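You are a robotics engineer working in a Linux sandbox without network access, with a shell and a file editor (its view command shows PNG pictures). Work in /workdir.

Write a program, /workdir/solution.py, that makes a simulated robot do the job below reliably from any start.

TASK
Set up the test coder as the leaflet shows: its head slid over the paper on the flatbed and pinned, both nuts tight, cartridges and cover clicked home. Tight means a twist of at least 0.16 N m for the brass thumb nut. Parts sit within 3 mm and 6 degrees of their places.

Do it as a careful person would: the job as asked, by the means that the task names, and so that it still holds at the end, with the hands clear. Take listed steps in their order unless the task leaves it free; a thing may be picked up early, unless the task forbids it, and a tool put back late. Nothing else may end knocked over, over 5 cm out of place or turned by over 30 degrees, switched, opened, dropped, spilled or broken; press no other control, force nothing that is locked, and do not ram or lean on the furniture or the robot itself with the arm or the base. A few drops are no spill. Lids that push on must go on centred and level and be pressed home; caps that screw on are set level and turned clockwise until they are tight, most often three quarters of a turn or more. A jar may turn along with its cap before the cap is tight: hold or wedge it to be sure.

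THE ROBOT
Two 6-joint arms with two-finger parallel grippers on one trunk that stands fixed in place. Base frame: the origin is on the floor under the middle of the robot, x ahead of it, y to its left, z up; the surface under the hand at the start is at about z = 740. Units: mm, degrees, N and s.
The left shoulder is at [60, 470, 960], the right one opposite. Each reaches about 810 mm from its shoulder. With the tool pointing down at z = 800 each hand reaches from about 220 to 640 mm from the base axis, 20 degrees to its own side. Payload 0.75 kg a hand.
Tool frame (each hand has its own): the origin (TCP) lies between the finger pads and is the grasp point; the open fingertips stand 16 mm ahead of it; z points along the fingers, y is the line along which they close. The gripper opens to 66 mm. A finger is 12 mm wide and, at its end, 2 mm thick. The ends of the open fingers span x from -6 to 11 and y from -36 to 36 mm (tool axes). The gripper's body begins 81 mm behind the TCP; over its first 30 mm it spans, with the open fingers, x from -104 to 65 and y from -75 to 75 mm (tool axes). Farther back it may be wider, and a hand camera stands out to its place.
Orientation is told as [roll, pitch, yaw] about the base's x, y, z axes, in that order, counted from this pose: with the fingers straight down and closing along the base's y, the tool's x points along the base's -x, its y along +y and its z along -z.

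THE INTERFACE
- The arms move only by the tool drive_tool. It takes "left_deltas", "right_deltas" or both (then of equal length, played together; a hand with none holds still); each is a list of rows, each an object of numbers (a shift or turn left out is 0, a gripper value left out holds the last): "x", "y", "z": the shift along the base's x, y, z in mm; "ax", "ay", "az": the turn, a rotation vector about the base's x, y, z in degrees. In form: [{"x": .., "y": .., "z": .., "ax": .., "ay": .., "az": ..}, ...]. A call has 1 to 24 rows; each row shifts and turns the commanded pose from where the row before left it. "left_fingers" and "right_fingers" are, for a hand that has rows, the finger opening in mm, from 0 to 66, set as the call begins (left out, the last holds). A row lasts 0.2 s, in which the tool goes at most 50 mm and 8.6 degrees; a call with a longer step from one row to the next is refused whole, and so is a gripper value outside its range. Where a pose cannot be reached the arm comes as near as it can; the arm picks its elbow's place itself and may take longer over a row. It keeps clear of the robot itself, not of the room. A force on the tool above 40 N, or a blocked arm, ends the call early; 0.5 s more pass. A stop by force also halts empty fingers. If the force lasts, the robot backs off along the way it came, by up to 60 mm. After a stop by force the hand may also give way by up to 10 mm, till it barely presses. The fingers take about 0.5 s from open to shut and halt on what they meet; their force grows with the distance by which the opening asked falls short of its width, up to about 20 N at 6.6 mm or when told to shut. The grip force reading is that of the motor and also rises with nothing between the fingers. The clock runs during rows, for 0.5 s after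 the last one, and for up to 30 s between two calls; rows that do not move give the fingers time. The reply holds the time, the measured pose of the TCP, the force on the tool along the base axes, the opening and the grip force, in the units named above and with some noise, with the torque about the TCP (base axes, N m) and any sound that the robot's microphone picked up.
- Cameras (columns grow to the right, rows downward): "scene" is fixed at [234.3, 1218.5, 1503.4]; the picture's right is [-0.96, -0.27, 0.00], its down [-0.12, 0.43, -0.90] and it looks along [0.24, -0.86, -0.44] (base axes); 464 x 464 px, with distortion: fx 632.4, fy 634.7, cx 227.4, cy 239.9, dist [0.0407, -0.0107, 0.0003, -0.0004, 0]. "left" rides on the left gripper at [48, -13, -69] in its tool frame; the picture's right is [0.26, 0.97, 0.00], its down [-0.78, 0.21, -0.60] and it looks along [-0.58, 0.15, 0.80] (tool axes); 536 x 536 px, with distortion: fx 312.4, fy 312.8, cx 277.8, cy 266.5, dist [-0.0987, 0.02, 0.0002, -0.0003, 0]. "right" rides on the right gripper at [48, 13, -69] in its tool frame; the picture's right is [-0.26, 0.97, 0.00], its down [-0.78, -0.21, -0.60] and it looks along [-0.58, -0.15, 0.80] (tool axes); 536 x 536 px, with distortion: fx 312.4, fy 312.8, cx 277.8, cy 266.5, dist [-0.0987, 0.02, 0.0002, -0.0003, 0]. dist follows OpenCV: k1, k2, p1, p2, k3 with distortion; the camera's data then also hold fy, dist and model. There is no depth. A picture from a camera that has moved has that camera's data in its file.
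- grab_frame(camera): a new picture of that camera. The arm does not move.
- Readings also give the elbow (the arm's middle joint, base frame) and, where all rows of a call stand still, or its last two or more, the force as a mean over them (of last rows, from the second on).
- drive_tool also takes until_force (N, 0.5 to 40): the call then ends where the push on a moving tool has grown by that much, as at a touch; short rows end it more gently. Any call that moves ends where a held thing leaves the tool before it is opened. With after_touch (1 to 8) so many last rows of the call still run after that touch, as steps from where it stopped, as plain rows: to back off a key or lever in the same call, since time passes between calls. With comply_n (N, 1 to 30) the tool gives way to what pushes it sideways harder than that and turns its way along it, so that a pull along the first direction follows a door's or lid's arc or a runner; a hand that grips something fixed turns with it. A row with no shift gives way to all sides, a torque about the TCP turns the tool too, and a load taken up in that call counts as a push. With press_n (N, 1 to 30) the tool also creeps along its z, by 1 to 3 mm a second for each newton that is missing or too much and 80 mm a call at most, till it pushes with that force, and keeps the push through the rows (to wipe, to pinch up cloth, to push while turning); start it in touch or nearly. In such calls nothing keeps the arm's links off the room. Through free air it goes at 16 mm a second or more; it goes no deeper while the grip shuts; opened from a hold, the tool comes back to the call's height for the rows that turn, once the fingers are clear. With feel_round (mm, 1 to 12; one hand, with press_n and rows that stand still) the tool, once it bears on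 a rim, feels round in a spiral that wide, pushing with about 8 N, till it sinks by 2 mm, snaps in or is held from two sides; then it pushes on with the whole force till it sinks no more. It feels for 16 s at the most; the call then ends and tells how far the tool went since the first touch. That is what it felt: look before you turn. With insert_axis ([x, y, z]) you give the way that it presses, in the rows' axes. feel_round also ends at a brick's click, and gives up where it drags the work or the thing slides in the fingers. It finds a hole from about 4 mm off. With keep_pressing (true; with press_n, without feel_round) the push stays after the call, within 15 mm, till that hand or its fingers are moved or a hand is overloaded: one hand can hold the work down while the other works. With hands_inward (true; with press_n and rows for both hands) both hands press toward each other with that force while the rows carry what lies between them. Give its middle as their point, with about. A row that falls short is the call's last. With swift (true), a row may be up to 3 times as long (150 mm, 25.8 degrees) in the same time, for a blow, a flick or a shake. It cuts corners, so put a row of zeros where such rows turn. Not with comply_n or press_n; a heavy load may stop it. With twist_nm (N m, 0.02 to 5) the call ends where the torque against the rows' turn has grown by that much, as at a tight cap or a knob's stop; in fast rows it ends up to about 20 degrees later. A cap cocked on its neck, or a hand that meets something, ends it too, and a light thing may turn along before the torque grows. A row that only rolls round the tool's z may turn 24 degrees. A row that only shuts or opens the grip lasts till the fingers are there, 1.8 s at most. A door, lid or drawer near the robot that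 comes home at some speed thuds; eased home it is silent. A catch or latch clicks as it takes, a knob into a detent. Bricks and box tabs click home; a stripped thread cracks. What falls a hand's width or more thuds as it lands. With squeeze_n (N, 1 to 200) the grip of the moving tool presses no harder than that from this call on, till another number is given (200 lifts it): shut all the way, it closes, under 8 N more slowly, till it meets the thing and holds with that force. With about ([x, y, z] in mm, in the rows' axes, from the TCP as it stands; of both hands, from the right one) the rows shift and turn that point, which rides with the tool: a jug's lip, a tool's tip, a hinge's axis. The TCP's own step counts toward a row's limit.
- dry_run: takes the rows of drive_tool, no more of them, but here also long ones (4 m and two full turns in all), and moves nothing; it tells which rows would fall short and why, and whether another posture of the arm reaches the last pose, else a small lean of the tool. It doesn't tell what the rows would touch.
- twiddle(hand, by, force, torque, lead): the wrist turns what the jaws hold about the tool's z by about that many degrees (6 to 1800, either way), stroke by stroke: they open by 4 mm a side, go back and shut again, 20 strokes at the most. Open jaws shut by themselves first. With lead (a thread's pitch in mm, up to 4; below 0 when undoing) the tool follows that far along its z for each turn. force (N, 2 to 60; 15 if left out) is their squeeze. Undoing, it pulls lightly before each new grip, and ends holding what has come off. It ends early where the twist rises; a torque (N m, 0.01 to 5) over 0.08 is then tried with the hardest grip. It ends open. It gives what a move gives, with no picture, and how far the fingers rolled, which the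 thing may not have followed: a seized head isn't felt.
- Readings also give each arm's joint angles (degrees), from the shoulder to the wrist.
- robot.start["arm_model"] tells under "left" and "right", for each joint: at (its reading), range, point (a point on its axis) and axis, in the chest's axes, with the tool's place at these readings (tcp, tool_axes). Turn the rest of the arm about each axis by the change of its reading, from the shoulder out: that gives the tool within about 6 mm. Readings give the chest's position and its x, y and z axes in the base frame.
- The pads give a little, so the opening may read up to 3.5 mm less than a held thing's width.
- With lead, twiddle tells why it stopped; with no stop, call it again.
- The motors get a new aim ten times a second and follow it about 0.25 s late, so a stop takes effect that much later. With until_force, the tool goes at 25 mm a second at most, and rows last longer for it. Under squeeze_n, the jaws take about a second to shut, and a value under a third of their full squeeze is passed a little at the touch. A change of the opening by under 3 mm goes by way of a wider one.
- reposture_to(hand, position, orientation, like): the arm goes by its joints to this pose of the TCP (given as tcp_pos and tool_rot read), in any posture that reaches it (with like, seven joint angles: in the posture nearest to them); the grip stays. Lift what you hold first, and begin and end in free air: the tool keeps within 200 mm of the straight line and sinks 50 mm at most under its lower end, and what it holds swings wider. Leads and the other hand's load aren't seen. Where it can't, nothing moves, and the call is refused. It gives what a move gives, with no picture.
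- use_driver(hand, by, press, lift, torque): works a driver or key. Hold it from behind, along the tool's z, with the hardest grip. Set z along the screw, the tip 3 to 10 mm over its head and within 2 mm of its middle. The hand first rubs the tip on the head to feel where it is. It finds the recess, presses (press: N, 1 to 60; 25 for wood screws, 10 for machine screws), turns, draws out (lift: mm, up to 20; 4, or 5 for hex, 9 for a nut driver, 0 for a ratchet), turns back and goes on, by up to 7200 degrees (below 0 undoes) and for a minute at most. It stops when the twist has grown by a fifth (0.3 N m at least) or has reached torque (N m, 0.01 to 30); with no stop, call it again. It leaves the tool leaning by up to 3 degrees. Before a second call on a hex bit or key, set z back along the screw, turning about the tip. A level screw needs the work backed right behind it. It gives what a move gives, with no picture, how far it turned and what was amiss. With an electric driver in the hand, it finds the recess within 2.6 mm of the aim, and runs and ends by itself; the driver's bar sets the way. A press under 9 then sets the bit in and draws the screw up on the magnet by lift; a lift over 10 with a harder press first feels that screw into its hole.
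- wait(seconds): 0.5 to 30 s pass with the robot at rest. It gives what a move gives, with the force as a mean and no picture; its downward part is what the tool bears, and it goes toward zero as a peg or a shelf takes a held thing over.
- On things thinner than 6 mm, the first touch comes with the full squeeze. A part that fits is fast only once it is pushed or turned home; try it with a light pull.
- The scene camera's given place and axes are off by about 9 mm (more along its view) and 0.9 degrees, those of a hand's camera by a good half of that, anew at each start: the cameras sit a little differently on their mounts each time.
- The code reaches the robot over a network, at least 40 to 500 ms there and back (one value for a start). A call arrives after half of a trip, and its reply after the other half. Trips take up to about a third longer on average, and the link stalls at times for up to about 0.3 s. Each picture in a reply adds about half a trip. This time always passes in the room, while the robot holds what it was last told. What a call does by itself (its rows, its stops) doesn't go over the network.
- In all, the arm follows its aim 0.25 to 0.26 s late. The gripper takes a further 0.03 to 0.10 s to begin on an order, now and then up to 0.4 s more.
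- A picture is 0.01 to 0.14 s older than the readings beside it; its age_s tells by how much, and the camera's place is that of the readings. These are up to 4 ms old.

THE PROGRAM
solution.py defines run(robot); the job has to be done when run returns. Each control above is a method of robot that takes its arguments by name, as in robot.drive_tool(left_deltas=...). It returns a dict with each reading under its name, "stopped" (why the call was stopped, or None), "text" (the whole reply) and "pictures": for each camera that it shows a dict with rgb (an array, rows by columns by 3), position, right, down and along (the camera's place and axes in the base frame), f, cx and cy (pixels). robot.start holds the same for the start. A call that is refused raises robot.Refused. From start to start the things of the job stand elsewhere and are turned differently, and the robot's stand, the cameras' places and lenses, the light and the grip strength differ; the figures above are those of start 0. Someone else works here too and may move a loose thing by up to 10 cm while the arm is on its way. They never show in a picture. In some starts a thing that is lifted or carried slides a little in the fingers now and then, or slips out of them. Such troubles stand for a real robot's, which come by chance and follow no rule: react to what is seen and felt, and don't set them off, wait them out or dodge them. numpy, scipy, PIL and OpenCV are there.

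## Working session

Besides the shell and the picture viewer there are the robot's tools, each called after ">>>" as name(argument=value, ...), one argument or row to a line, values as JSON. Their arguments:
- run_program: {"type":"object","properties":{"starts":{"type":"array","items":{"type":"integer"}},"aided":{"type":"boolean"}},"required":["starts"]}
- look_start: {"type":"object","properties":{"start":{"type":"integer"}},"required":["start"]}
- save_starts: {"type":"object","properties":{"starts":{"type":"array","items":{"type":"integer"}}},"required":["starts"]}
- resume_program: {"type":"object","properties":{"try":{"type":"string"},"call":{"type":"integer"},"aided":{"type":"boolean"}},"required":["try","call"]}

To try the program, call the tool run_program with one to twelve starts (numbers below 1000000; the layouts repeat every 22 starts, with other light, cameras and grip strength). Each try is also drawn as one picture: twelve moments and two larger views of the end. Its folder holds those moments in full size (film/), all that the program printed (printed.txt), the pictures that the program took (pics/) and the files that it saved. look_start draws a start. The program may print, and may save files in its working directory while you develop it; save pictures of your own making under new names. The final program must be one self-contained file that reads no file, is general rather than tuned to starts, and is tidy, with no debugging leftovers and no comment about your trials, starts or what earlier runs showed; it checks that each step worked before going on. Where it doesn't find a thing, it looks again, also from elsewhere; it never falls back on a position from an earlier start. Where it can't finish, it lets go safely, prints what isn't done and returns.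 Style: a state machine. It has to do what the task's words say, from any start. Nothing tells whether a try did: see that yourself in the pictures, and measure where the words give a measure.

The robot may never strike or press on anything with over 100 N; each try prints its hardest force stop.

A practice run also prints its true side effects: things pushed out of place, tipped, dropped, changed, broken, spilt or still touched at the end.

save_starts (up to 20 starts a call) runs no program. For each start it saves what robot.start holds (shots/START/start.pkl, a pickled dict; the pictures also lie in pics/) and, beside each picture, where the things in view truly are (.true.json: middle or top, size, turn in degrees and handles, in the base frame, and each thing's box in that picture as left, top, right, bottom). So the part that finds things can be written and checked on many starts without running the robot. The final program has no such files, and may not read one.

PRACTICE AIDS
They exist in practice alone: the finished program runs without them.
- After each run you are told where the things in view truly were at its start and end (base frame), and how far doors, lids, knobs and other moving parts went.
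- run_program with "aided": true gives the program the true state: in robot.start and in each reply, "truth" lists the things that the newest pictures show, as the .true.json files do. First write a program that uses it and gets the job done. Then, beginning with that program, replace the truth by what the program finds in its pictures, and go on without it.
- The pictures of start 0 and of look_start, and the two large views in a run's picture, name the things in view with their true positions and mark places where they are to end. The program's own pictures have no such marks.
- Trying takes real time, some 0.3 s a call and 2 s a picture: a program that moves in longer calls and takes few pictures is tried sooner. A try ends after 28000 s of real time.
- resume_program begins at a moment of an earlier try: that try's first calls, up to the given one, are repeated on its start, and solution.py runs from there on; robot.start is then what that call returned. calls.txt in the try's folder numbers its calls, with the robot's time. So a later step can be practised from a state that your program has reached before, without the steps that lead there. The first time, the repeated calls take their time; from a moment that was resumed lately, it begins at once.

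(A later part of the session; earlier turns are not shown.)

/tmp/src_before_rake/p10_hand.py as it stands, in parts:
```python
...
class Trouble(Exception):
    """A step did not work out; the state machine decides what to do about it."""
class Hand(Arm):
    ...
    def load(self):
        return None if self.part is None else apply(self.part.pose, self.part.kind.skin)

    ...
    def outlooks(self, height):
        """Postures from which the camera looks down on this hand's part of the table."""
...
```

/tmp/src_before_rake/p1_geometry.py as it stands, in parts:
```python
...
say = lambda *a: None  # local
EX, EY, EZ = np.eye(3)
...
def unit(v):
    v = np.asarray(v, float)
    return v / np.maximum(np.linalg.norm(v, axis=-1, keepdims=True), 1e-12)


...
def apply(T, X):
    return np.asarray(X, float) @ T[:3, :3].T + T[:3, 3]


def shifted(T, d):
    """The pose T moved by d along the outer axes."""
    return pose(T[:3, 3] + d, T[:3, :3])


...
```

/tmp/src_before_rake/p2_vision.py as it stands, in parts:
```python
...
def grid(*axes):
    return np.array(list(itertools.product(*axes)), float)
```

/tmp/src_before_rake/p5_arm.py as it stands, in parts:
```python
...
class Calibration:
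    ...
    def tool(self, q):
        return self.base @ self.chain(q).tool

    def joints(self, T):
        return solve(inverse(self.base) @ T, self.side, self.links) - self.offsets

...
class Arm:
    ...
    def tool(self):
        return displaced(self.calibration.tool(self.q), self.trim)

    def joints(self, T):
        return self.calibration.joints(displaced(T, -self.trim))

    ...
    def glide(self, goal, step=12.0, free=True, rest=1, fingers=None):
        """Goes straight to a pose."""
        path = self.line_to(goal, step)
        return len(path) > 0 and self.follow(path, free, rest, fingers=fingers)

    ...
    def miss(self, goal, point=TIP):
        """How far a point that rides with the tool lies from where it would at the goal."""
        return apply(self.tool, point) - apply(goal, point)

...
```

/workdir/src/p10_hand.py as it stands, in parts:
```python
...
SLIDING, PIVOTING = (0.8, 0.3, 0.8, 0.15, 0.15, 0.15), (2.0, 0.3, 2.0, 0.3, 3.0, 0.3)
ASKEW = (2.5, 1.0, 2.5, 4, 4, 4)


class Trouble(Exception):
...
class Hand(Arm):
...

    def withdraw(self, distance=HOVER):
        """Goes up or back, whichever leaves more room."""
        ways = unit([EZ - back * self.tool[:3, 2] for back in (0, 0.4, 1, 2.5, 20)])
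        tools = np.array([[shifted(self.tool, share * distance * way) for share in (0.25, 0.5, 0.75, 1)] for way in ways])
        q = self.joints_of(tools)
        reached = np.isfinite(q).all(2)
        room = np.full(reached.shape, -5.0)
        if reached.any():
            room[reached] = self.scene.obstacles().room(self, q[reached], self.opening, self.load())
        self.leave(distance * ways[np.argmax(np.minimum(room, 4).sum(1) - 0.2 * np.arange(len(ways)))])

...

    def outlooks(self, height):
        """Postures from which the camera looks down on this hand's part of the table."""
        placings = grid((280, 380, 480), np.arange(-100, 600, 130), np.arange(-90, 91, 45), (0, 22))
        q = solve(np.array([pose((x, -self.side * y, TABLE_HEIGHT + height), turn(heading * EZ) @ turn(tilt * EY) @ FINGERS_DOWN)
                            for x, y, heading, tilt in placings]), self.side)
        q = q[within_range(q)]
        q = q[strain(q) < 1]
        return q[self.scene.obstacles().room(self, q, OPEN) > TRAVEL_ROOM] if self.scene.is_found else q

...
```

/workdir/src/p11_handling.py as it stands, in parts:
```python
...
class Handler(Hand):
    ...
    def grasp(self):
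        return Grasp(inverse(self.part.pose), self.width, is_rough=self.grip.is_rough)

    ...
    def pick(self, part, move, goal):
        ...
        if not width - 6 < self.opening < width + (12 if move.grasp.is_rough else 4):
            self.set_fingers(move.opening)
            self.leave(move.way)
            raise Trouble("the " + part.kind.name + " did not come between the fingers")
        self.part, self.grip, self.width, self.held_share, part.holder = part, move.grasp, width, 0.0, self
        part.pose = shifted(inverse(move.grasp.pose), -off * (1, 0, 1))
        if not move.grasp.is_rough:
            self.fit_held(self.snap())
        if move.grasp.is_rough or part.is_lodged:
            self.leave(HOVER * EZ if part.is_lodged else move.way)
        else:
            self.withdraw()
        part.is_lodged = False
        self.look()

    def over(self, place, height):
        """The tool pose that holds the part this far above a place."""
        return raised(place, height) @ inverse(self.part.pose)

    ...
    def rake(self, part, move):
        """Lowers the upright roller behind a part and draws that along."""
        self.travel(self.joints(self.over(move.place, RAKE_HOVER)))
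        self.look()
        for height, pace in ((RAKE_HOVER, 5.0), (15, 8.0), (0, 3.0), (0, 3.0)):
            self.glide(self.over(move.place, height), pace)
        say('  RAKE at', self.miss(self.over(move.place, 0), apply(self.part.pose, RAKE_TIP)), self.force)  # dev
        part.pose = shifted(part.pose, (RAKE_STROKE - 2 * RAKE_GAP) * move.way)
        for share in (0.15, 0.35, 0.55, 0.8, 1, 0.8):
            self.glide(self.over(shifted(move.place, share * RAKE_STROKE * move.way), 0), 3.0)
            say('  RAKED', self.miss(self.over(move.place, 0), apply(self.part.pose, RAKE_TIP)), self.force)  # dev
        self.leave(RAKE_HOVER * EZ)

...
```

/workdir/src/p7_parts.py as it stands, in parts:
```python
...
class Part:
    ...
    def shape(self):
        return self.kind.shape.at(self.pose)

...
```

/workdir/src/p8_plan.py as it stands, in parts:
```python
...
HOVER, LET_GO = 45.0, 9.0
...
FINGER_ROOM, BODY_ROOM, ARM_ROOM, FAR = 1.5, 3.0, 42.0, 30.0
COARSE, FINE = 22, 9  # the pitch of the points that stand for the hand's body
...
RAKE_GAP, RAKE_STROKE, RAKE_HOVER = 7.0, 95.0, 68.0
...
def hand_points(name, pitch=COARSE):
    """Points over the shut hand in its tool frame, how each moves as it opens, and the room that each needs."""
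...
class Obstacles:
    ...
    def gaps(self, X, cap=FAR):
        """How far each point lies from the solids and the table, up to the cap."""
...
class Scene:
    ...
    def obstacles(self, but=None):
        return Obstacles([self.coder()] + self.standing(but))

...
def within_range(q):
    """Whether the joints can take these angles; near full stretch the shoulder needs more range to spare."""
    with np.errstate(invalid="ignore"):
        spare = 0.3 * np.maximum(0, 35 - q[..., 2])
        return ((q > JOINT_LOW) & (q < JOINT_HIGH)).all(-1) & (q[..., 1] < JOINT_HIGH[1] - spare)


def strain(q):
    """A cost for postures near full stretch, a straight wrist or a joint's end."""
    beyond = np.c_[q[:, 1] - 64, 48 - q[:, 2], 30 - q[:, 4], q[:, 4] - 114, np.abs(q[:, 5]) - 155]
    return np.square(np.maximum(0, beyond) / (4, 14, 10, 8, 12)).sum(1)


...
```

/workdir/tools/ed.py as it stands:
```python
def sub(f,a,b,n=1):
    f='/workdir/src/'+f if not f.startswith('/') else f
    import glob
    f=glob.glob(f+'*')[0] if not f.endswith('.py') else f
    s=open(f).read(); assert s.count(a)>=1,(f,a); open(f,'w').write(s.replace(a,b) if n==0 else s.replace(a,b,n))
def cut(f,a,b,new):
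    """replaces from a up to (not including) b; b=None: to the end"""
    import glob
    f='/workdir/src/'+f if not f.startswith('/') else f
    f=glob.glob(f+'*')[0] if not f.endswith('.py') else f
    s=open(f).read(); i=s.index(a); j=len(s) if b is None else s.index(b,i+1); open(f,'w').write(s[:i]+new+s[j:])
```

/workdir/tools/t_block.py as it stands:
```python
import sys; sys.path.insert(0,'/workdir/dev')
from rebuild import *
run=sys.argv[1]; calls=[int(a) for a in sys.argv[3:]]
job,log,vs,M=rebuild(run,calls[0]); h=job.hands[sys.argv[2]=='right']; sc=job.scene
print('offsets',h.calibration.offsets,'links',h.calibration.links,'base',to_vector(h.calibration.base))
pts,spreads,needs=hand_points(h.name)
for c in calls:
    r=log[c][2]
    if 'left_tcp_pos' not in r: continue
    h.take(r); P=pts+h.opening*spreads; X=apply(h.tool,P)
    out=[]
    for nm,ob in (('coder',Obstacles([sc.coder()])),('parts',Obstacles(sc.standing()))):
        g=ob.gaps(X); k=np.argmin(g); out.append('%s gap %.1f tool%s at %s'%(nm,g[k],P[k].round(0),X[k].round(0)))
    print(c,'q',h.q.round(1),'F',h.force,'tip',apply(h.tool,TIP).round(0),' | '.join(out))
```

```bash
cd /workdir; cat src/p3_*.py; sed -n 1,275p src/p8_*.py
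```

```text
from p2_vision import *  # local
# ---------------------------------------------------------------------------------------------
# The gripper, in its tool frame.
# ---------------------------------------------------------------------------------------------

OPEN = 66.0
TIP = np.array([2.5, 0.0, 16.0])
PINCH = np.array([2.5, 0.0, 10.0])

# Sections through a finger: z, the span in x, and the span in y beyond half the opening.
FINGER_SECTIONS = ((16.0, -2.0, 7.5, 0.0, 2.0), (-5.0, -9.7, 13.0, 2.1, 12.0), (-32.0, -19.5, 18.5, 4.8, 23.0),
                   (-48.0, -25.5, 28.5, 6.0, 26.0), (-68.0, -26.0, 24.0, 6.0, 27.0))
# The cameras' nominal poses, and boxes round the rest of the hand: a frame and the spans in its x, y and z.
MOUNTS = {"left": from_vector((47.75, -12.64, -68.6, -31.13, -23.98, 72.45)),
          "right": from_vector((47.8, 12.7, -69.86, -25.66, -33.36, 100.8))}
CAMERA_BOX = (-8, 8, -8, 8, -19, -2)
BODY_BOXES = ((np.eye(4), (-26, 20, -75, 75, -100, -79)), (np.eye(4), (20, 48, -16, 16, -90, -83)),
              (np.eye(4), (-62, -26, -15, 15, -126, -100)), (np.eye(4), (-38, 20, -26, 26, -225, -100)),
              (from_vector((-82.5, 0, -104.7, 0, 25, 0)), (-21, 21, -21, 21, -25, 0)))


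def finger_solids(opening):
    fingers = Shape()
    for side in (1, -1):
        rings = [[(x, side * (opening / 2 + y), z) for x in (x0, x1) for y in (y0, y1)]
                 for z, x0, x1, y0, y1 in FINGER_SECTIONS]
        fingers.hull(rings[0] + rings[1] + rings[2]).hull(rings[2] + rings[3] + rings[4])
    return fingers


def finger_edges(opening):
    """The outline of the fingers as their own camera sees it."""
    fingers = Shape(1.5)
    for side in (1, -1):
        def at(x, y, z):
            return np.array([x, side * (opening / 2 + y), z + 0.6])

        for a, b, out, weight in ((at(-2.46, 0.17, 13.56), at(-21.97, 5.62, -40), (-1, -side / 2, 0), 1),
                                  (at(-0.91, 0.01, 15.25), at(5.1, 0.1, 15.45), (0, -side, 0.3), 2),
                                  (at(7.96, 2.45, 14.27), at(15.95, 19.6, -25), (1, 0, 1), 1)):
            facing = unit((48, 0, -69) - a)
            fingers.line(a, b, facing, facing, out, DARK, weight, weight, np.eye(4))
    return fingers


def find_mount(views, nominal):
    """The camera's pose in the tool frame, from where its pictures show the fingers."""
    views = [view.seen_from(nominal) for view in views]
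    for view in views:
        view.blind = np.zeros_like(view.blind)
    shapes = [finger_edges(view.opening) for view in views]
    shifts = grid(*[np.arange(-13, 13.1, 1.0)] * 3)
    merit = np.zeros(len(shifts))
    for view, shape in zip(views, shapes):
        trace = Trace(view, shape)
        grey = cv2.GaussianBlur(np.log(view.tones).mean(2), (0, 0), 2.5)
        rise = np.dstack([cv2.Sobel(grey, cv2.CV_32F, *order) / 8 for order in ((1, 0), (0, 1))])
        pixels = view.project(trace.places[::5] + shifts[:, None])
        strength = (view.sample(rise, pixels) * trace.across[::5]).sum(2)
        merit += np.clip(strength, -0.05, 0.05) @ trace.weight[::5]
    frame = pose(nominal[:3, 3])
    fit = fit_shape(views, shapes, pose(shifts[merit.argmax()]), (5, 5, 5, 0.4, 0.4, 0.4), (8, 6, 4, 3, 2, 2),
                    frame, prior=np.eye(4))
    return inverse(fit.pose) @ nominal, fit.share
from p7_parts import *  # local
# ---------------------------------------------------------------------------------------------
# The scene, free space and the choice of grasps.
# ---------------------------------------------------------------------------------------------

HOVER, LET_GO = 45.0, 9.0
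SPARE_OPENINGS = ((20, 0), (10, 1.0))
FINGER_ROOM, BODY_ROOM, ARM_ROOM, FAR = 1.5, 3.0, 42.0, 30.0
COARSE, FINE = 22, 9  # the pitch of the points that stand for the hand's body
RAKE_TIP = np.array([0, -60.5, 11])  # in the roller's frame
RAKE_GAP, RAKE_STROKE, RAKE_HOVER = 7.0, 95.0, 68.0
TRUNK_EDGE = np.array([180.0, 848.0])  # x and z within which the robot keeps its hands from its trunk


@functools.lru_cache
def hand_points(name, pitch=COARSE):
    """Points over the shut hand in its tool frame, how each moves as it opens, and the room that each needs."""
    sections = np.array(FINGER_SECTIONS)[::-1]
    rows = []
    for z in (16, 11, 5, -2, -10, -19, -28, -38, -48, -58, -68):
        x0, x1, y0, y1 = (np.interp(z, sections[:, 0], sections[:, k]) for k in range(1, 5))
        ring = [(x, y) for x in np.linspace(x0, x1, 3 if z > -15 else 4) for y in (y0, y1)]
        rows += [(x, side * y, z, 0, side / 2, 0, FINGER_ROOM) for x, y in ring for side in (1, -1)]
    for frame, box in BODY_BOXES + ((MOUNTS[name], CAMERA_BOX),):
        spans = np.reshape(box, (3, 2))
        points = grid(*(np.linspace(a, b, int((b - a) / pitch) + 2) for a, b in spans))
        rows += [(*point, 0, 0, 0, BODY_ROOM) for point in apply(frame, points[(points[:, :, None] == spans).any((1, 2))])]
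    rows = np.array(rows)
    return rows[:, :3], rows[:, 3:6], rows[:, 6]


class Obstacles:
    """Convex solids on the table."""

    def __init__(self, shapes):
        self.shapes = shapes
        self.solids = [planes for shape in shapes for planes in shape.solids]
        self.boxes = [(c.min(0), c.max(0)) for shape in shapes for c in shape.corners]

    def gaps(self, X, cap=FAR):
        """How far each point lies from the solids and the table, up to the cap."""
        flat = X.reshape(-1, 3)
        gaps = np.minimum(flat[:, 2], cap)
        x, y, z = flat.T.copy()
        low, high = flat.min(0) - cap, flat.max(0) + cap
        for planes, (a, b) in zip(self.solids, self.boxes):
            if (a < high).all() and (b > low).all():
                near = np.flatnonzero((z < b[2] + cap) & (x > a[0] - cap) & (x < b[0] + cap)
                                      & (y > a[1] - cap) & (y < b[1] + cap))
                gaps[near] = np.minimum(gaps[near], (flat[near] @ planes[:, :3].T + planes[:, 3]).max(1))
        return gaps.reshape(X.shape[:-1])

    def room(self, arm, q, opening, load=None, pitch=COARSE):
        """The least spare room round the arm at each of the joint vectors q."""
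        points, spreads, needs = hand_points(arm.name, pitch)
        points = points + np.multiply.outer(opening, spreads)
        if load is not None:
            points, needs = np.vstack([points, load]), np.r_[needs, np.zeros(len(load))]
        chain = arm.calibration.chain(q)
        tools = arm.calibration.base @ chain.tool
        hand = self.gaps(points @ np.swapaxes(tools[:, :3, :3], 1, 2) + tools[:, None, :3, 3]) - needs
        forearm = apply(arm.calibration.base, np.linspace(chain.elbow, chain.wrist, 7, axis=1))
        read = Chain(q, arm.side).tool[:, ::2]
        from_trunk = (points @ np.swapaxes(read[:, :, :3], 1, 2) + read[:, None, :, 3] - TRUNK_EDGE).max(2)
        return np.min([hand.min(1), from_trunk.min(1), self.gaps(forearm, ARM_ROOM + FAR).min(1) - ARM_ROOM], 0)


class Scene:
    """What is known of the table, in the coder's frame."""

    def __init__(self):
        self.frame, self.head = coder_frame(), coder_head()
        self.head_y = HEAD_PARKED
        self.is_found = False
        self.leaflet = None
        self.table = None
        self.parts = []

    def with_head_at(self, head_y):
        scene = copy.copy(self)
        scene.head_y = head_y
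        return scene

    def placed_head(self):
        return self.head.at(pose((0, self.head_y, 0)))

    def coder(self):
        return self.frame + self.placed_head()

    def place_of(self, seat):
        return shifted(seat.pose, self.head_y * seat.is_on_head * EY)

    def standing(self, but=None):
        """The shapes of all things on the table other than the coder."""
        shapes = [part.shape for part in self.parts if part.holder is None and part is not but]
        return shapes + ([] if self.leaflet is None else [LEAFLET.at(self.leaflet)])

    def solids(self, but=None):
        return [planes for shape in self.standing(but) for planes in shape.solids]

    def obstacles(self, but=None):
        return Obstacles([self.coder()] + self.standing(but))

    def lasting_obstacles(self, but=None):
        """The obstacles, with the head all along the way that it has yet to slide."""
        heads = [self.with_head_at(y).placed_head() for y in np.arange(0, self.head_y - 5, 50)]
        return Obstacles([self.coder()] + heads + self.standing(but))

    def loose(self, kind):
        return [part for part in self.parts if part.kind is kind and part.seat is None]

    def part_in(self, seat):
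        return next((part for part in self.parts if part.seat is seat), None)


def within_range(q):
    """Whether the joints can take these angles; near full stretch the shoulder needs more range to spare."""
    with np.errstate(invalid="ignore"):
        spare = 0.3 * np.maximum(0, 35 - q[..., 2])
        return ((q > JOINT_LOW) & (q < JOINT_HIGH)).all(-1) & (q[..., 1] < JOINT_HIGH[1] - spare)


def strain(q):
    """A cost for postures near full stretch, a straight wrist or a joint's end."""
    beyond = np.c_[q[:, 1] - 64, 48 - q[:, 2], 30 - q[:, 4], q[:, 4] - 114, np.abs(q[:, 5]) - 155]
    return np.square(np.maximum(0, beyond) / (4, 14, 10, 8, 12)).sum(1)


def raised(T, height):
    T = T.copy()
    T[..., 2, 3] += height
    return T


def reach_costs(arm, tools):
    """What it costs the arm to stand at each tool pose; infinite where it cannot."""
    q = arm.calibration.joints(tools)
    lean = np.arccos(np.clip(-tools[:, 2, 2], -1, 1)) / RAD
    return np.where(within_range(q) & (lean < 80), (lean / 30) ** 2 + strain(q), np.inf)


def way_costs(arm, obstacles, tools, opening, ways, load=None, pitch=COARSE):
    """What it costs to come to each tool pose from the end of its way; infinite where it is barred."""
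    stops = np.array([tools] * 3)
    stops[..., :3, 3] += np.multiply.outer((0, 0.45, 1), np.broadcast_to(ways, (len(tools), 3)))
    costs = np.maximum(reach_costs(arm, stops[0]), reach_costs(arm, stops[2]))
    q = arm.calibration.joints(stops)
    index = np.flatnonzero(np.isfinite(costs) & (np.ptp(q[:, :, 3:], axis=0).max(1) < 60))
    room = np.full(len(index), FAR)
    for postures in q:
        if len(index):
            room = np.minimum(room, obstacles.room(arm, postures[index], opening, load, pitch))
            index, room = index[room > 0], room[room > 0]
    result = np.full(len(tools), np.inf)
    result[index] = costs[index] + 2 * np.exp(-room / 2) + 0.3 * np.exp(-room / 10)
    return result


class Move:
    """A tool pose at which a hand takes or leaves a part, and the way from there to free air."""

    def __init__(self, cost, hand=None, tool=None, way=None, opening=None, grasp=None, place=None):
        self.cost, self.hand, self.tool, self.way = cost, hand, tool, way
        self.opening, self.grasp, self.place = opening, grasp, place


NO_MOVE = Move(np.inf)


def cheapest(moves):
    return min(moves, key=lambda move: move.cost, default=NO_MOVE)


def pick_moves(hand, obstacles, kind, T, grasps):
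    """For each grasp, the best way to take a part that lies at T."""
    best = [NO_MOVE] * len(grasps)
    places = T @ kind.twins
    tools = places @ np.array([grasp.pose for grasp in grasps])[:, None]
    widths = np.array([grasp.width for grasp in grasps])
    usable = (np.abs(tools[..., 2, 1]) < kind.level_grip) & (tools[..., 2, 2] < -0.2)
    for width, (spare, price), upward in itertools.product(set(widths), SPARE_OPENINGS, (False, True)):
        opening, least = min(width + spare, OPEN), price + 0.2 * upward + max(0, width + 12 - OPEN) / 3
        wanting = np.array([move.cost > least + grasp.cost + 1.0 for move, grasp in zip(best, grasps)])
        rows, columns = np.nonzero(usable & (wanting & (widths == width))[:, None])
        if len(rows):
            chosen = tools[rows, columns]
            ways = HOVER * (np.tile(EZ, (len(rows), 1)) if upward else -chosen[:, :3, 2])
            costs = least + way_costs(hand, obstacles, chosen, opening, ways)
            for k in np.flatnonzero(np.isfinite(costs)):
                grasp = grasps[rows[k]]
                if costs[k] + grasp.cost < best[rows[k]].cost:
                    best[rows[k]] = Move(costs[k] + grasp.cost, hand, chosen[k], ways[k], opening, grasp,
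                                         places[columns[k]])
    return best


def rough_move(hand, obstacles, part, seed):
    """The best way to take a part askew, or off the middle of the fingers, so that it comes to them as they shut.

    A trial is a row of: slew and tilt of the closing axis, lean, offset along that axis, how much
    less deep the fingers go, their spare opening, and the slopes of the way out along x and y.
    """
    low, high = np.array([(-36, -28, -75, -21, 0, 6, -1.2, -1.2), (36, 28, 75, 21, 4, 44, 1.2, 1.2)])
    grips = np.array([(*apply(T, point), np.arctan2(*(T[1::-1, :3] @ axis)) / RAD + flip, width, cost)
                      for T in part.pose @ part.kind.twins for point, axis, width, cost in part.kind.grips
                      for flip in (90, -90) if abs(T[2, :3] @ axis) < 0.14])
    if not len(grips):
        return NO_MOVE
    with_part = Obstacles(obstacles.shapes + [part.shape])

    def poses(grip, trial):
        heading = about(2, grip[:, 3] + trial[:, 0])
        tools = np.tile(np.eye(4), (len(trial), 1, 1))
        tools[:, :3, :3] = heading @ about(0, trial[:, 1]) @ about(1, trial[:, 2]) @ FINGERS_DOWN
        pinch = grip[:, :3] + trial[:, 3:4] * heading[:, :, 1]
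        tools[:, :3, 3] = pinch - (tools[:, :3, :3] @ (PINCH + np.outer(trial[:, 4], EZ))[:, :, None])[:, :, 0]
        ways = HOVER * unit(np.c_[trial[:, 6:], np.ones(len(trial))])
        return tools, ways, np.minimum(grip[:, 4] + trial[:, 5], OPEN), pinch

    def costs(grip, trial, shares, pitch):
        tools, ways, openings, _ = poses(grip, trial)
        stops = np.array([tools] * len(shares))
        stops[..., :3, 3] += np.multiply.outer(shares, ways)
        total = np.max([reach_costs(hand, each) for each in stops], 0) / 2
        total[openings < grip[:, 4] + 2 * np.abs(trial[:, 3]) + 4] = np.inf
        index = np.flatnonzero(np.isfinite(total))
        for some in np.array_split(index, len(index) // 500 + 1) if len(index) else ():
            postures, widths = hand.calibration.joints(stops[:, some]), grip[some, 4]
            room = np.min([with_part.room(hand, q, openings[some], None, pitch) for q in postures]
                          + [obstacles.room(hand, postures[0], each) for each in (widths, (widths + openings[some]) / 2)], 0)
            total[some] += 4 * np.exp(-np.maximum(room, -1) / 2) + 6 * np.maximum(0, -1 - room)
        rise = trial[:, 3] * np.sin(trial[:, 1] * RAD)
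        return total + grip[:, 5] + np.square(np.c_[trial[:, :2], trial[:, 3:5], rise, trial[:, 6:]] / (20, 14, 12, 3.5, 2.5, 1.5, 1.5)).sum(1)

    chance = np.random.default_rng(seed)
    grip, trial = grips[chance.integers(len(grips), size=60000)], chance.uniform(low, high, (60000, 8))
    trial[:, 6:] = 0
    cost = costs(grip, trial, (0,), COARSE)
    if not np.isfinite(cost).any():
        return NO_MOVE
    best = np.argsort(cost)[:32]
    grip, trial, shares = grip[best], trial[best], (0, 0.15, 0.35, 0.65, 1)
    for reach, kept in zip(np.geomspace(0.14, 0.01, 24), np.geomspace(32, 3, 24).astype(int)):
        near = trial[:, None] + reach * (high - low) * chance.normal(size=(len(trial), 30, 8)) * (np.arange(30) > 0)[:, None]
        near = np.clip(near, low, high)
        cost = costs(np.repeat(grip, 30, 0), near.reshape(-1, 8), shares, FINE).reshape(-1, 30)
        best = np.argsort(cost.min(1))[:kept]
        grip, trial, cost = grip[best], near[best, cost[best].argmin(1)], cost[best].min(1)
    tool, way, opening, pinch = (each[0] for each in poses(grip, trial))
    centred = shifted(part.pose, pinch - grip[0, :3])
    move = Move(cost[0], hand, tool, way, opening, Grasp(inverse(centred) @ tool, grip[0, 4], is_rough=True), part.pose)
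    move.trial, move.grip, move.room = trial[0], apply(inverse(part.pose), grip[0, :3]), with_part.room(hand, hand.calibration.joints(tool[None]), opening)[0]  # dev
    return move


def place_moves(hand, obstacles, places, grasps, lead):
    """For each grasp, the best way to set a part down at one of the places, from straight above."""
    best = [NO_MOVE] * len(grasps)
    tools = places @ np.array([grasp.pose for grasp in grasps])[:, None]
    widths = np.array([grasp.width for grasp in grasps])
    way = (lead + 15) * EZ
    for width in set(widths):
        rows, columns = np.nonzero((tools[..., 2, 2] < -0.2) & (widths == width)[:, None])
        costs = way_costs(hand, obstacles, tools[rows, columns], width + LET_GO, way) if len(rows) else []
        for k in np.flatnonzero(np.isfinite(costs)):
            if costs[k] < best[rows[k]].cost:
                best[rows[k]] = Move(costs[k], hand, tools[rows[k], columns[k]], way, width + LET_GO, grasps[rows[k]],
                                     places[columns[k]])
    return best


def seat_moves(hand, obstacles, place, seat, grasps):
    """For each grasp, the best way to seat a part. A nut must be held along its axis, by an arm that is at ease."""
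    moves = place_moves(hand, obstacles, place @ seat.kind.twins, grasps, seat.lead)
    if seat.kind is NUT:
```

```bash
cd /workdir/tools; timeout 500 python3 t_block.py 028_start95 left 301 303 304 305 306 307 308 310 312 2>&1 | cut -c1-300; sed -n 1,75p ../src/p4_*.py; grep -n "FETCH lock pin.*rough" ../runs/0[12]*/say.txt | cut -c1-200 | tail -20
```

```text
offsets [ 0.   0.3  0.1 -0.8 -0.9  0.9] links [306.4 300.4 200. ] base [-400.9   55.  -740.4    0.3   -0.2   -0.3]
301 q [31.2 65.5 38.4 25.  44.6 -4. ] F [-3.7  2.9  2.6] tip [228.  99.  45.] coder gap 10.7 tool[ 63. -25. -79.] at [136. 142. 100.] | parts gap 30.0 tool[-2. 10. 16.] at [236. 107.  43.]
303 q [33.1 66.6 41.1 24.7 40.3 -2.1] F [ 3.3 -1.2  2.7] tip [215.  87.  19.] coder gap 4.8 tool[ 63. -25. -79.] at [123. 128.  75.] | parts gap 6.9 tool[  8. -10.  16.] at [207.  80.  21.]
304 q [33.1 66.5 42.  25.  39.  -2.5] F [15.  -7.8 -3.2] tip [216.  87.  17.] coder gap 6.3 tool[ 50. -22. -89.] at [131. 133.  84.] | parts gap 5.0 tool[  8. -10.  16.] at [207.  80.  19.]
305 q [33.9 66.8 42.7 24.8 38.3 -3. ] F [-0.7  1.3  2.2] tip [209.  82.  10.] coder gap 2.1 tool[ 50. -22. -89.] at [125. 129.  77.] | parts gap 0.9 tool[ 10. -12.   5.] at [194.  80.  19.]
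306 q [33.9 67.1 42.3 24.6 38.9 -2.3] F [-8.9  7.4  5.9] tip [208.  83.   8.] coder gap 1.1 tool[ 8. 12. 16.] at [209.  94.   1.] | parts gap -0.0 tool[ 10. -12.   5.] at [193.  80.  17.]
307 q [33.9 67.  42.4 24.9 38.2 -2.3] F [-1.4  2.3  3.4] tip [209.  81.  10.] coder gap 2.2 tool[ 50. -22. -89.] at [125. 127.  77.] | parts gap -2.6 tool[ 8. -3. 16.] at [204.  79.   9.]
308 q [33.9 67.9 39.8 23.3 41.3 -3.6] F [ 7.5 -4.7 -0.5] tip [208.  83.  10.] coder gap 1.3 tool[ 50. -22. -89.] at [126. 130.  78.] | parts gap -2.5 tool[ 3. -5. 16.] at [206.  78.  11.]
310 q [33.9 67.6 40.4 23.1 41.  -3.4] F [ 9.6 -5.9 -0.4] tip [208.  84.  10.] coder gap 1.2 tool[ 50. -22. -89.] at [126. 131.  78.] | parts gap -2.9 tool[ 8. -5. 16.] at [202.  81.   9.]
312 q [33.9 67.4 40.8 22.9 40.6 -3.1] F [10.3 -6.4 -0.7] tip [209.  84.  10.] coder gap 1.3 tool[ 50. -22. -89.] at [126. 131.  78.] | parts gap -3.0 tool[ 8. -5. 16.] at [202.  81.   9.]
from p3_gripper import *  # local
# ---------------------------------------------------------------------------------------------
# The coder. Its frame has the origin on the table, under the paper's middle line, with x away
# from the robot. All planning is done in this frame.
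# ---------------------------------------------------------------------------------------------

BED = 22.9
STUD_X, DOWEL_X, STUD_Y, STUD_TOP = -54.6, -22.6, 61.1, 47.0
FORK_X, FORK_TOP, FORK_END_TOP = -96.7, 44.6, 38.5
RAIL_X, CARRIAGE_TOP = 114.8, 121.7
HOLDER_X, HOLDER_TOP, BAY_FLOOR, BAY_PITCH = 34.4, 68.6, 33.0, 24.05
RING_Y, RING_TOP = 57.15, 64.1
RACK_X, RACK_Y, RACK_TOP = 120.4, -250.2, 14.6
HEAD_PARKED = 145.3

ALONG_Y = pose(R=turn((90, 0, 0)))
FACING_ROBOT = pose(R=np.array([[0, 0, -1], [-1, 0, 0], [0, 1, 0]]))


def ground(X):
    """The height of what a part would rest on at these places: the flatbed or the table."""
    return BED * ((X[..., 0] > -115) & (X[..., 0] < 132) & (X[..., 1] > -129) & (X[..., 1] < 230))


def on_rack(X):
    return (np.abs(X[..., 0] - 90) < 52) & (np.abs(X[..., 1] - RACK_Y) < 76)


def coder_frame():
    """The flatbed with its paper, studs, forks and rail, and the rack beside it."""
    s = Shape(4.0)
    s.box(-114.8, 132, -129, 229.6, 0, 22, weight=0.2, crease=0, head=0)
    s.patch(rectangle(-110.9, 94.1, 49.2, 222.3), BED, weight=0.6, sides=(1, 2, 3))
    s.patch(rectangle(-110.9, 94.1, -122.3, -49.2), BED, weight=0.6, sides=(0, 1, 3))
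    s.patch(rectangle(-113.4, 130, -49.2, 49.2), BED, (0.7, 0.6, -0.3), sides=(0, 2))
    for k in range(5):
        x = -110.8 + 52.1 * k
        s.patch(rectangle(x, x + 46, -43.4, 43.4), BED, (-0.3, -0.1, 0.95), 1.2, None if k < 4 else (3,))
    for side in (1, -1):
        s.cylinder(STUD_X, side * STUD_Y, 2.9, BED, STUD_TOP, weight=0.5, crease=0, head=0)
        s.cylinder(DOWEL_X, side * STUD_Y, 2.9, BED, 34, weight=0.5, crease=0, head=0)
        s.box(FORK_X - 10.9, FORK_X + 10.9, *sorted((side * 61.55, side * 65.05)), BED, FORK_END_TOP, crease=0.3)
        for way in (1, -1):
            prong = np.array([(4.6, BED), (10.9, BED), (10.9, FORK_TOP), (7.2, FORK_TOP), (4.6, 40.9)])
            s.prism((prong * (way, 1) + (FORK_X, 0))[::way], *sorted((side * 53.27, side * 61.05)),
                    crease=0.3, frame=ALONG_Y)
            s.box(*sorted((61.5 + way * 5.3, 61.5 + way * 11.8)), *sorted((RACK_Y + side * 52, RACK_Y + side * 60)),
                  1, 22.6, weight=0.5, crease=0.3, foot=0)
    s.cylinder(152, 43, 22, -57, 57, weight=0, frame=ALONG_Y)
    s.box(100.4, 128.7, 216.8, 228.1, 22, 116.5, weight=0.6, crease=0.2, foot=0)
    s.box(100.4, 128.7, -127.6, -116.6, 22, 116.5, weight=0.6, crease=0.2, foot=0)
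    s.box(104.6, 125, -120, 220, 79.3, 110.4).hole(RAIL_X, 0, 4.46, 110.4)
    s.box(101.3, 139.4, RACK_Y - 75, RACK_Y + 75, 0, RACK_TOP, foot=0)
    s.hole(RACK_X, RACK_Y + 40, 4.55, RACK_TOP).hole(RACK_X, RACK_Y - 40, 9.4, RACK_TOP)
    s.patch(rectangle(39.4, 101.3, RACK_Y - 75, RACK_Y + 75), 1, DARK, 0.5, (0, 2, 3))
    return s


def coder_head():
    """The carriage with the cartridge holder and the ring, standing over the paper."""
    s = Shape(3.0)
    s.box(94.6, 134.8, -31.7, 31.7, 113, CARRIAGE_TOP, foot=0).hole(RAIL_X, 0, 4.46, CARRIAGE_TOP)
    s.box(94.6, 103.5, -31.7, 31.7, 44, 114, weight=0.6, crease=0.3, head=0)
    s.box(126, 134.8, -31.7, 31.7, 70, 114, weight=0)
    s.box(57, 96, -19.8, 19.8, 48, 63.8, weight=0.5, crease=0.3, foot=0)
    s.box(10.05, 58.75, -38.4, 38.4, BAY_FLOOR, HOLDER_TOP, foot=0.3)
    for y in (-BAY_PITCH, 0, BAY_PITCH):
        s.patch(rectangle(HOLDER_X - 20.55, HOLDER_X + 20.55, y - 10.47, y + 10.47), HOLDER_TOP, DARK)
        s.patch(rectangle(y - 10.75, y + 10.75, 52, 67.3), -10.05, BRIGHT, 0.6, (1, 2, 3), FACING_ROBOT)
    s.cylinder(HOLDER_X, RING_Y, 14.55, 51.4, RING_TOP, weight=0.6, crease=0.4, foot=0.3)
    return s.hole(HOLDER_X, RING_Y, 9.36, RING_TOP, 0.8)
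../runs/020_start3/say.txt:215:[355] FETCH lock pin right cost 15.9 5.9 rough width 20.0 lean 25 [200.2 107.6   9.9] [-11.8   6.9 -24.4  -5.8   3.3  29.7   0.1  -0. ]
../runs/020_start7/say.txt:203:[350] FETCH lock pin left cost 22.5 12.5 rough width 8.0 lean 35 [198.7  83.8   9.9] [  2.3 -16.3 -31.2   4.2   3.8  18.8   0.5   0.7]
../runs/024_start58/say.txt:163:[279] FETCH lock pin right cost 19.7 9.7 rough width 20.0 lean 19 [200.   12.7  10. ] [ 29.7  11.2 -15.9   0.5   3.6  15.1   0.1  -0.1]
../runs/024_start58/say.txt:176:[292] FETCH lock pin right cost 19.1 9.1 rough width 20.0 lean 20 [200.5  13.3  10. ] [ 26.3  12.2 -16.3   1.    3.9  12.3   0.1  -0.4]
../runs/025_start47/say.txt:203:[316] FETCH lock pin right cost 16.0 6.0 rough width 20.0 lean 25 [200.7 107.3   9.9] [-16.    6.5 -23.8  -5.2   3.5  29.3   0.5  -0.7]
../runs/025_start57/say.txt:188:[293] FETCH lock pin right cost 15.3 5.3 rough width 8.0 lean 7 [  64.7 -145.4    9.9] [-0.8  6.5 -2.9 -1.   2.1  7.6  0.1 -0.1]
../runs/025_start61/say.txt:205:[323] FETCH lock pin right cost 11.7 1.7 rough width 20.0 lean 19 [   6.7 -155.3    9.9] [11.8 -0.2 19.1  1.9  2.4 16.6 -0.   0. ]
../runs/025_start62/say.txt:233:[350] FETCH lock pin left cost 12.7 2.7 rough width 20.0 lean 13 [220.1 195.8   9.9] [-17.5  -2.7 -13.1   3.7   2.6  25.4  -0.    0. ]
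../runs/025_start62/say.txt:236:[352] FETCH lock pin left cost 13.0 3.0 rough width 20.0 lean 14 [218.9 197.2   9.9] [-21.   -2.  -14.    4.1   2.1  23.3  -0.1   0. ]
../runs/026_start51/say.txt:188:[292] FETCH lock pin left cost 22.8 12.8 rough width 8.0 lean 38 [198.9  84.7   9.9] [  0.4 -20.6 -32.4  -0.1   2.2   7.6   0.6   0.9]
../runs/026_start51/say.txt:200:[305] FETCH lock pin left cost 23.2 13.2 rough width 8.0 lean 35 [198.9  83.2   9.9] [  4.4 -15.4 -31.6   7.1   4.   21.9   0.6   1. ]
../runs/026_start51/say.txt:203:[307] FETCH lock pin left cost 23.7 13.7 rough width 8.0 lean 40 [195.   82.4   9.8] [  6.5 -21.7 -34.2  -0.1   3.1   7.6   0.7   0.7]
../runs/026_start69/say.txt:195:[303] FETCH lock pin right cost 17.4 7.4 rough width 20.0 lean 26 [199.8 107.8   9.9] [ -9.8   7.  -24.6  -8.3   2.4  29.5  -0.1   0.3]
../runs/026_start69/say.txt:198:[306] FETCH lock pin right cost 17.2 7.2 rough width 20.0 lean 25 [200.4 107.8   9.8] [-14.7   6.2 -23.9  -9.4   3.2  41.4   0.1   0.1]
../runs/026_start73/say.txt:183:[295] FETCH lock pin left cost 22.4 12.4 rough width 8.0 lean 37 [198.6  83.5   9.9] [  4.9 -20.1 -31.3   2.8   3.4  10.9   0.5   0.4]
../runs/028_start101/say.txt:186:[307] FETCH lock pin right cost 15.2 5.2 rough width 8.0 lean 7 [  65.2 -145.8    9.9] [-0.5  6.8 -2.9 -0.7  2.1  7.5  0.3 -0.1]
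../runs/028_start102/say.txt:164:[284] FETCH lock pin right cost 19.0 9.0 rough width 20.0 lean 20 [199.6  12.    9.9] [ 26.6  12.3 -15.9   0.3   3.9  13.2   0.1  -0.3]
../runs/028_start106/say.txt:223:[336] FETCH lock pin left cost 13.0 3.0 rough width 20.0 lean 13 [219.7 196.5   9.9] [-19.8  -2.8 -13.1   2.7   2.7  24.1  -0.    0.2]
../runs/028_start91/say.txt:201:[311] FETCH lock pin right cost 16.8 6.8 rough width 20.0 lean 27 [200.3 107.7  10. ] [-14.5  12.1 -24.5  -0.8   3.7  11.2   0.5  -0.5]
../runs/028_start95/say.txt:192:[300] FETCH lock pin left cost 23.0 13.0 rough width 8.0 lean 37 [198.4  83.6   9.9] [  5.8 -21.5 -31.5   2.6   4.   12.6   0.6   0.6]
```

```bash
cd /workdir; ls runs/028_start95/pics | tail -22 | tr '\n' ' '; ls runs/028_start95/film; sed -n 120,309p src/p5_*.py
```

```text
339_left.json 339_left.png 342_left.json 342_left.png 349_left.json 349_left.png 351_left.json 351_left.png 353_left.json 353_left.png 355_left.json 355_left.png 357_left.json 357_left.png 360_left.json 360_left.png 362_left.json 362_left.png 364_left.json 364_left.png 366_left.json 366_left.png 00_0s.png
01_32s.png
02_60s.png
03_108s.png
04_145s.png
05_185s.png
06_243s.png
07_308s.png
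08_386s.png
09_454s.png
10_565s.png
11_726s.png

    def chain(self, q):
        return Chain(q + self.offsets, self.side, self.links)

    def tool(self, q):
        return self.base @ self.chain(q).tool

    def joints(self, T):
        return solve(inverse(self.base) @ T, self.side, self.links) - self.offsets

    def learn(self, q, camera, covariance):
        self.sightings.append((q, camera, np.linalg.cholesky(np.linalg.inv(covariance + self.READING_NOISE)).T))
        self.refit()

    def refit(self):
        q, cameras, whiten = (np.array(column) for column in zip(*self.sightings[-80:]))

        def misfit(values):
            self.adopt(values)
            return np.einsum("nij,nj->ni", whiten, differences(self.tool(q) @ self.mount, cameras))

        for _ in range(2):
            now = misfit(self.values)
            J = np.stack([(misfit(self.values + 0.01 * e) - now) / 0.01 for e in np.eye(21)], -1).reshape(-1, 21)
            w = np.repeat(1 / (1 + (now ** 2).sum(1) / 50) ** 0.5 if len(q) > 3 else np.ones(len(q)), 6)
            normal = J.T @ (J * w[:, None]) + np.diag(self.SPREAD ** -2)
            self.values = self.values - np.linalg.solve(normal, J.T @ (w * now.ravel()) + self.values / self.SPREAD ** 2)
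        self.adopt(self.values)


class Arm:
    """Drives one arm. Poses given to it are true tool poses in the coder's frame.

    A joint only moves once its aim leads it by its play. So every move first takes up the play in
    the direction of travel, and the estimate of the aim is corrected by how the joints follow it.
    """

    def __init__(self, robot, name):
        self.robot, self.name, self.side = robot, name, 1 if name == "right" else -1
        self.calibration = Calibration(self.side, MOUNTS[name])
        self.trim = np.zeros(6)
        self.has_clicked = False
        self.take(robot.start)
        self.forget_aim()

    def take(self, reply):
        R = Rotation.from_euler("xyz", reply[self.name + "_tool_rot"], degrees=True).as_matrix()
        by_motors = np.delete(np.array(reply[self.name + "_joint angles"], float), 2)
        by_pose = solve(pose(reply[self.name + "_tcp_pos"], R @ FINGERS_DOWN), self.side)
        self.q = by_pose if np.abs(by_pose - by_motors).max() < 0.5 else by_motors
        self.force = np.array(reply[self.name + "_contact_force"], float)
        self.twist = float(np.dot(reply[self.name + "_moment"], R[:, 2]))
        self.opening = float(reply[self.name + "_gripper_width"])
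        self.has_clicked = self.has_clicked or any(sound in str(reply.get("heard")) for sound in ("snap", "click"))
        self.reply = reply

    def forget_aim(self):
        self.aim = Chain(self.q - Chain(self.q, self.side).sag(), self.side).tool
        self.doubt = (2 * PLAY + 0.3) ** 2
        self.ways = np.zeros(6)

    @property
    def tool(self):
        return displaced(self.calibration.tool(self.q), self.trim)

    def joints(self, T):
        return self.calibration.joints(displaced(T, -self.trim))

    def slack(self):
        """How far each joint's aim leads it."""
        return np.nan_to_num(solve(self.aim, self.side) - self.q + Chain(self.q, self.side).sag())

    @property
    def is_blocked(self):
        return self.force[2] > BLOCKED

    def send(self, aims, fingers=None, row_turn=ROW_TURN, **options):
        """Plays the aims as rows. Tells whether all of them were played."""
        rows = []
        for aim in aims:
            step = difference(aim, self.aim)
            parts = int(max(np.linalg.norm(step[:3]) / ROW_SHIFT, np.linalg.norm(step[3:]) / row_turn)) + 1
            rows += [dict(zip(("x", "y", "z", "ax", "ay", "az"), np.round(step / parts, 4).tolist()))] * parts
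            self.aim = aim
        if fingers is not None:
            options[self.name + "_fingers"] = float(np.clip(fingers, 0, OPEN))
        for first in range(0, len(rows), ROWS_A_CALL):
            self.take(self.robot.drive_tool(**{self.name + "_deltas": rows[first:first + ROWS_A_CALL]}, **options))
            if self.reply["stopped"] or "out of reach" in self.reply["text"]:
                self.forget_aim()
                return False
        return True

    def aims_along(self, path, pushes=None):
        """Aims that take the joints along the path, and the way each joint last goes."""
        path = np.vstack([self.q, path])
        ways, slacks = np.zeros(6), []
        last = path[0].copy()
        for k in range(1, len(path)):
            ahead = path[min(k + 1, len(path) - 1)] - last
            moving = np.abs(ahead) > 0.025
            ways[moving], last[moving] = np.sign(ahead[moving]), path[k, moving]
            slacks.append(ways * PLAY)
        chain = Chain(path, self.side)
        aims = path - chain.sag() + np.array(slacks[:1] + slacks)
        if pushes is not None:
            forces = np.vstack([np.zeros(3), pushes]) @ self.calibration.base[:3, :3]
            aims += GIVE * chain.torques(forces[:, None], chain.tool[:, :3, 3])
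        aims[:, 1], aims[:, 2] = np.minimum(aims[:, 1], SHOULDER_END), np.maximum(aims[:, 2], ELBOW_BEND + 3)
        return list(Chain(aims, self.side).tool), ways

    def follow(self, path, free=True, rest=0, pushes=None, fingers=None):
        """Goes along a path of joint vectors; in free air the arm learns where its aim is."""
        before = self.q
        aims, ways = self.aims_along(path, pushes)
        if not self.send(aims + aims[-1:] * rest, fingers):
            return False
        self.doubt += np.minimum(0.4, 0.05 + 0.01 * np.abs(self.q - before).sum()) ** 2 + (0.2 * PLAY * (ways - self.ways)) ** 2
        self.ways = np.where(ways == 0, self.ways, ways)
        if free and not self.is_blocked:
            self.correct_aim(ways, before)
        return True

    def correct_aim(self, ways, before):
        """A joint that has moved trails its aim by its play, and none trails it by more."""
        slack, moved = self.slack(), self.q - before
        ways = np.where(ways == 0, np.sign(moved) * (np.abs(moved) > SCATTER), ways)
        trailing = np.where(ways == 0, np.clip(slack, -PLAY, PLAY), ways * PLAY)
        gain = self.doubt / (self.doubt + SCATTER ** 2)
        self.doubt *= 1 - gain * np.abs(ways)
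        self.aim = Chain(self.q - Chain(self.q, self.side).sag() + slack + gain * (trailing - slack), self.side).tool

    def swing(self, stops, speed=1.0, fingers=None):
        """Goes through the given joint vectors, all joints in step between one and the next."""
        corners = np.vstack([self.q, stops])
        path = np.vstack([np.linspace(a, b, 12, endpoint=False) for a, b in zip(corners, corners[1:])] + [corners[-1]])
        tools = Chain(path, self.side).tool
        steps = differences(tools[1:], tools[:-1])
        rows = np.maximum(np.linalg.norm(steps[:, :3], axis=1) / ROW_SHIFT, np.linalg.norm(steps[:, 3:], axis=1) / ROW_TURN)
        rows = np.r_[0, np.cumsum(rows + 1e-6)]
        marks = rows[-1] * eased(int(rows[-1] / (0.95 * speed) + 2.5))
        return self.follow(np.stack([np.interp(marks, rows, joint) for joint in path.T], 1), rest=1, fingers=fingers)

    def line_to(self, goal, step):
        """Joint vectors on the straight way to a pose, about `step` mm apart."""
        start, way = self.tool, difference(goal, self.tool)
        rows = int(max(np.linalg.norm(way[:3]) / step, np.linalg.norm(way[3:]) / 5) + 1.5)
        path = np.array([self.joints(T) for T in between(start, goal, eased(rows))])
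        return path[np.isfinite(path).all(1)]

    def glide(self, goal, step=12.0, free=True, rest=1, fingers=None):
        """Goes straight to a pose."""
        path = self.line_to(goal, step)
        return len(path) > 0 and self.follow(path, free, rest, fingers=fingers)

    def rub(self, point, shifts, forces):
        """Shifts a point that rides with the tool while it bears down with these forces.

        The wrist alone moves it sideways, since a turn of the shoulder or the elbow would upset the force.
        """
        chain, base = self.calibration.chain(self.q), self.calibration.base[:3, :3]
        slopes = np.c_[np.cross(chain.axes, apply(chain.tool, point) - chain.pivots) @ base.T * RAD, chain.axes[:, 2]]
        slopes *= np.array([0, 1, 0, 1, 1, 1])[:, None]
        path = self.q + shifts @ np.linalg.solve(slopes @ slopes.T + 0.05 * np.eye(6), slopes[:, :3]).T
        path[:, 1] = np.maximum.accumulate(np.maximum(path[:, 1], self.q[1] + 0.03))
        return self.follow(path, False, 1, np.outer(np.broadcast_to(forces, len(path)), -EZ))

    def ease(self):
        """Takes the load off the hand: the aim goes to the middle of each joint's play."""
        self.ways = np.zeros(6)
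        self.send([Chain(self.q - Chain(self.q, self.side).sag(), self.side).tool])

    def roll(self, angle, step=ROW_ROLL, fingers=None, **options):
        """Turns the hand about its own axis, once the fingers have gone to their opening."""
        aims = [self.aim @ spin(share * angle) for share in np.linspace(0, 1, int(abs(angle) / step) + 2)[1:]]
        return self.send([self.aim] * (0 if fingers is None else 4) + aims, fingers, ROW_ROLL + 1, **options)

    def miss(self, goal, point=TIP):
        """How far a point that rides with the tool lies from where it would at the goal."""
        return apply(self.tool, point) - apply(goal, point)

    def settle(self, goal, tolerance=0.5, point=TIP, tries=4):
        """Corrects until the point lies within the tolerance of where it would at the goal."""
        for _ in range(tries):
            if np.linalg.norm(self.miss(goal, point) * (1, 1, 0.5)) < tolerance or not self.glide(goal, 4.0):
                break
        return np.linalg.norm(self.miss(goal, point) * (1, 1, 0.5)) < 2 * tolerance

    def set_fingers(self, opening, **options):
        self.send([self.aim] * 2, opening, **options)
```

```bash
cd /workdir; PYTHONPATH=tools python3 - <<'EOF'
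from ed import *
sub('p10_', '''ASKEW = (2.5, 1.0, 2.5, 4, 4, 4)
''', '''ASKEW = (2.5, 1.0, 2.5, 4, 4, 4)
SIDESTEPS, HEMMED_IN = unit(grid((-1, 0, 1), (-1, 0, 1), (0.35, 1.2))), 4.5
''')
cut('p10_', "    def withdraw(self, distance=HOVER):", "    def outlooks(", '''    def rooms_after(self, shifts):
        """The spare room round the arm and its load after each of the shifts; little where it cannot go."""
        q = np.array([self.joints(shifted(self.tool, shift)) for shift in shifts.reshape(-1, 3)])
        reached = np.isfinite(q).all(1)
        room = np.full(len(q), -5.0)
        if reached.any():
            room[reached] = self.scene.obstacles().room(self, q[reached], self.opening, self.load())
        return room.reshape(shifts.shape[:-1])

    def body_gaps_after(self, shifts):
        """How near the gripper's body and its camera come to anything after each of the shifts."""
        points, _, needs = hand_points(self.name, FINE)
        return self.scene.obstacles().gaps(apply(self.tool, points[needs == BODY_ROOM]) + shifts[..., None, :]).min(-1)

    def withdraw(self, distance=HOVER):
        """Goes up or back, whichever leaves more room."""
        ways = distance * unit([EZ - back * self.tool[:3, 2] for back in (0, 0.4, 1, 2.5, 20)])
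        room = self.rooms_after(np.multiply.outer((0.25, 0.5, 0.75, 1), ways))
        self.leave(ways[np.argmax(np.minimum(room, 4).sum(0) - 0.2 * np.arange(len(ways)))])

    def leave(self, way):
        """Goes out along a way, at the second try if the hand hooks on something."""
        if not self.glide(shifted(self.tool, way), 10.0, free=False, rest=0) and self.reply["stopped"]:
            self.work_free(way)
            self.glide(shifted(self.tool, way), 4.0, free=False)

    def edges(self, way):
        """Goes a short way slowly and tells whether it was free."""
        start = self.tool
        self.glide(shifted(start, way), 2.5, free=False)
        say('  EDGE', way, self.miss(start, -90 * EZ), self.miss(start), self.force)  # dev
        return self.miss(start, -90 * EZ) @ way > 0.4 * way @ way

    def sidestep_merits(self, way):
        """How much room each short sidestep gives the gripper's body, and leaves on the way out from there."""
        steps = np.multiply.outer((4, 10), SIDESTEPS)
        stops = np.vstack([steps, steps[1] + np.multiply.outer((0.3, 0.7), way)[:, None]])
        q = np.array([self.joints(shifted(self.tool, step)) for step in steps[1]])
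        merits = np.minimum(self.body_gaps_after(stops), 10).sum(0) + 2 * np.minimum(self.rooms_after(stops), 1).sum(0)
        return np.where(within_range(q), merits - strain(q), -np.inf)

    def work_free(self, way):
        """Edges aside until the way out proves free. A sidestep that did not help is not taken again."""
        doubts = np.zeros(len(SIDESTEPS))
        for _ in range(5):
            sidestep = SIDESTEPS[np.argmax(self.sidestep_merits(way) - doubts)]
            is_free = self.edges(10 * sidestep)
            if self.edges(14 * unit(way)):
                return
            doubts += (4 if is_free else 15) * np.maximum(0, SIDESTEPS @ sidestep) ** 6
        raise Trouble("the " + self.name + " hand is caught")

''')
sub('p11_', '''        if move.grasp.is_rough or part.is_lodged:
            self.leave(''', '''        say('  body gap %.1f' % self.body_gaps_after(np.zeros(3)))  # dev
        if move.grasp.is_rough and self.body_gaps_after(np.zeros(3)) < HEMMED_IN:
            self.work_free(move.way)
        if move.grasp.is_rough or part.is_lodged:
            self.leave(''')
sub('p8_', "7.0, 95.0, 68.0", "7.0, 80.0, 68.0")
sub('p11_', '''        for share in (0.15, 0.35, 0.55, 0.8, 1, 0.8):
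            self.glide(self.over(shifted(move.place, share * RAKE_STROKE * move.way), 0), 3.0)''', '''        for share in (0.12, 0.3, 0.5, 0.75, 1, 0.8):
            self.glide(self.over(shifted(move.place, share * RAKE_STROKE * move.way), 0), 2.0)''')
EOF
grep -n "joints_of" src/*.py tools/*.py dev/*.py; cat dev/rebuild.py; grep -n "def unit" -A4 src/p1_*.py
```

```text
from data import *
def rebuild(run,call):
    """The job as it stood at a call: calibrations from the logged views, and the scene."""
    log,notes,vs=load(run); rb=type('r',(),dict(Refused=KeyError,start={**log[0][2]}))
    job=Job(rb); sc=job.scene; sc.is_found=True; sc.table=np.array([[-165,325],[-550,650.]])
    vs=[v for v in vs if v['call']<=call]; last=vs[-1]; sc.head_y,sc.leaflet=last['head_y'],last['leaflet']
    kinds={k.name:k for k in STOCK}
    for n,T,seated in last['parts']:
        p=Part(kinds[n],T); p.needs_turning=False
        if seated: p.seat=min((s for s in SEATS if s.kind is p.kind),key=lambda s:np.linalg.norm(s.pose[:3,3]-T[:3,3]))
        sc.parts.append(p)
    H=[t for t in truths(log) if t['name']=='coder head'][0]['centre']; M=np.array([H[0]-74,H[1]-147,740.])
    for h in job.hands:
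        mine=[v for v in vs if v['hand']==h.name and (v['share'] or 0)>0.6 and v['expected']>100][8:] or [v for v in vs if v['hand']==h.name and (v['share'] or 0)>0.6]
        c=h.calibration; c.place(pose(-M),mine[-1]['mount'])
        W=np.linalg.cholesky(np.linalg.inv(2*c.READING_NOISE)).T
        c.sightings=[(v['q'],v['pose'],W) for v in mine]
        for _ in range(3): c.refit()
        h.take(next(r for n,k,r,t in log[call::-1] if 'left_tcp_pos' in r)); h.last_view=mkview(log,mine[-1]); h.table_tone[:]=mine[-1]['table_tone']
    return job,log,vs,M
20:def unit(v):
21-    v = np.asarray(v, float)
22-    return v / np.maximum(np.linalg.norm(v, axis=-1, keepdims=True), 1e-12)
23-
24-
```

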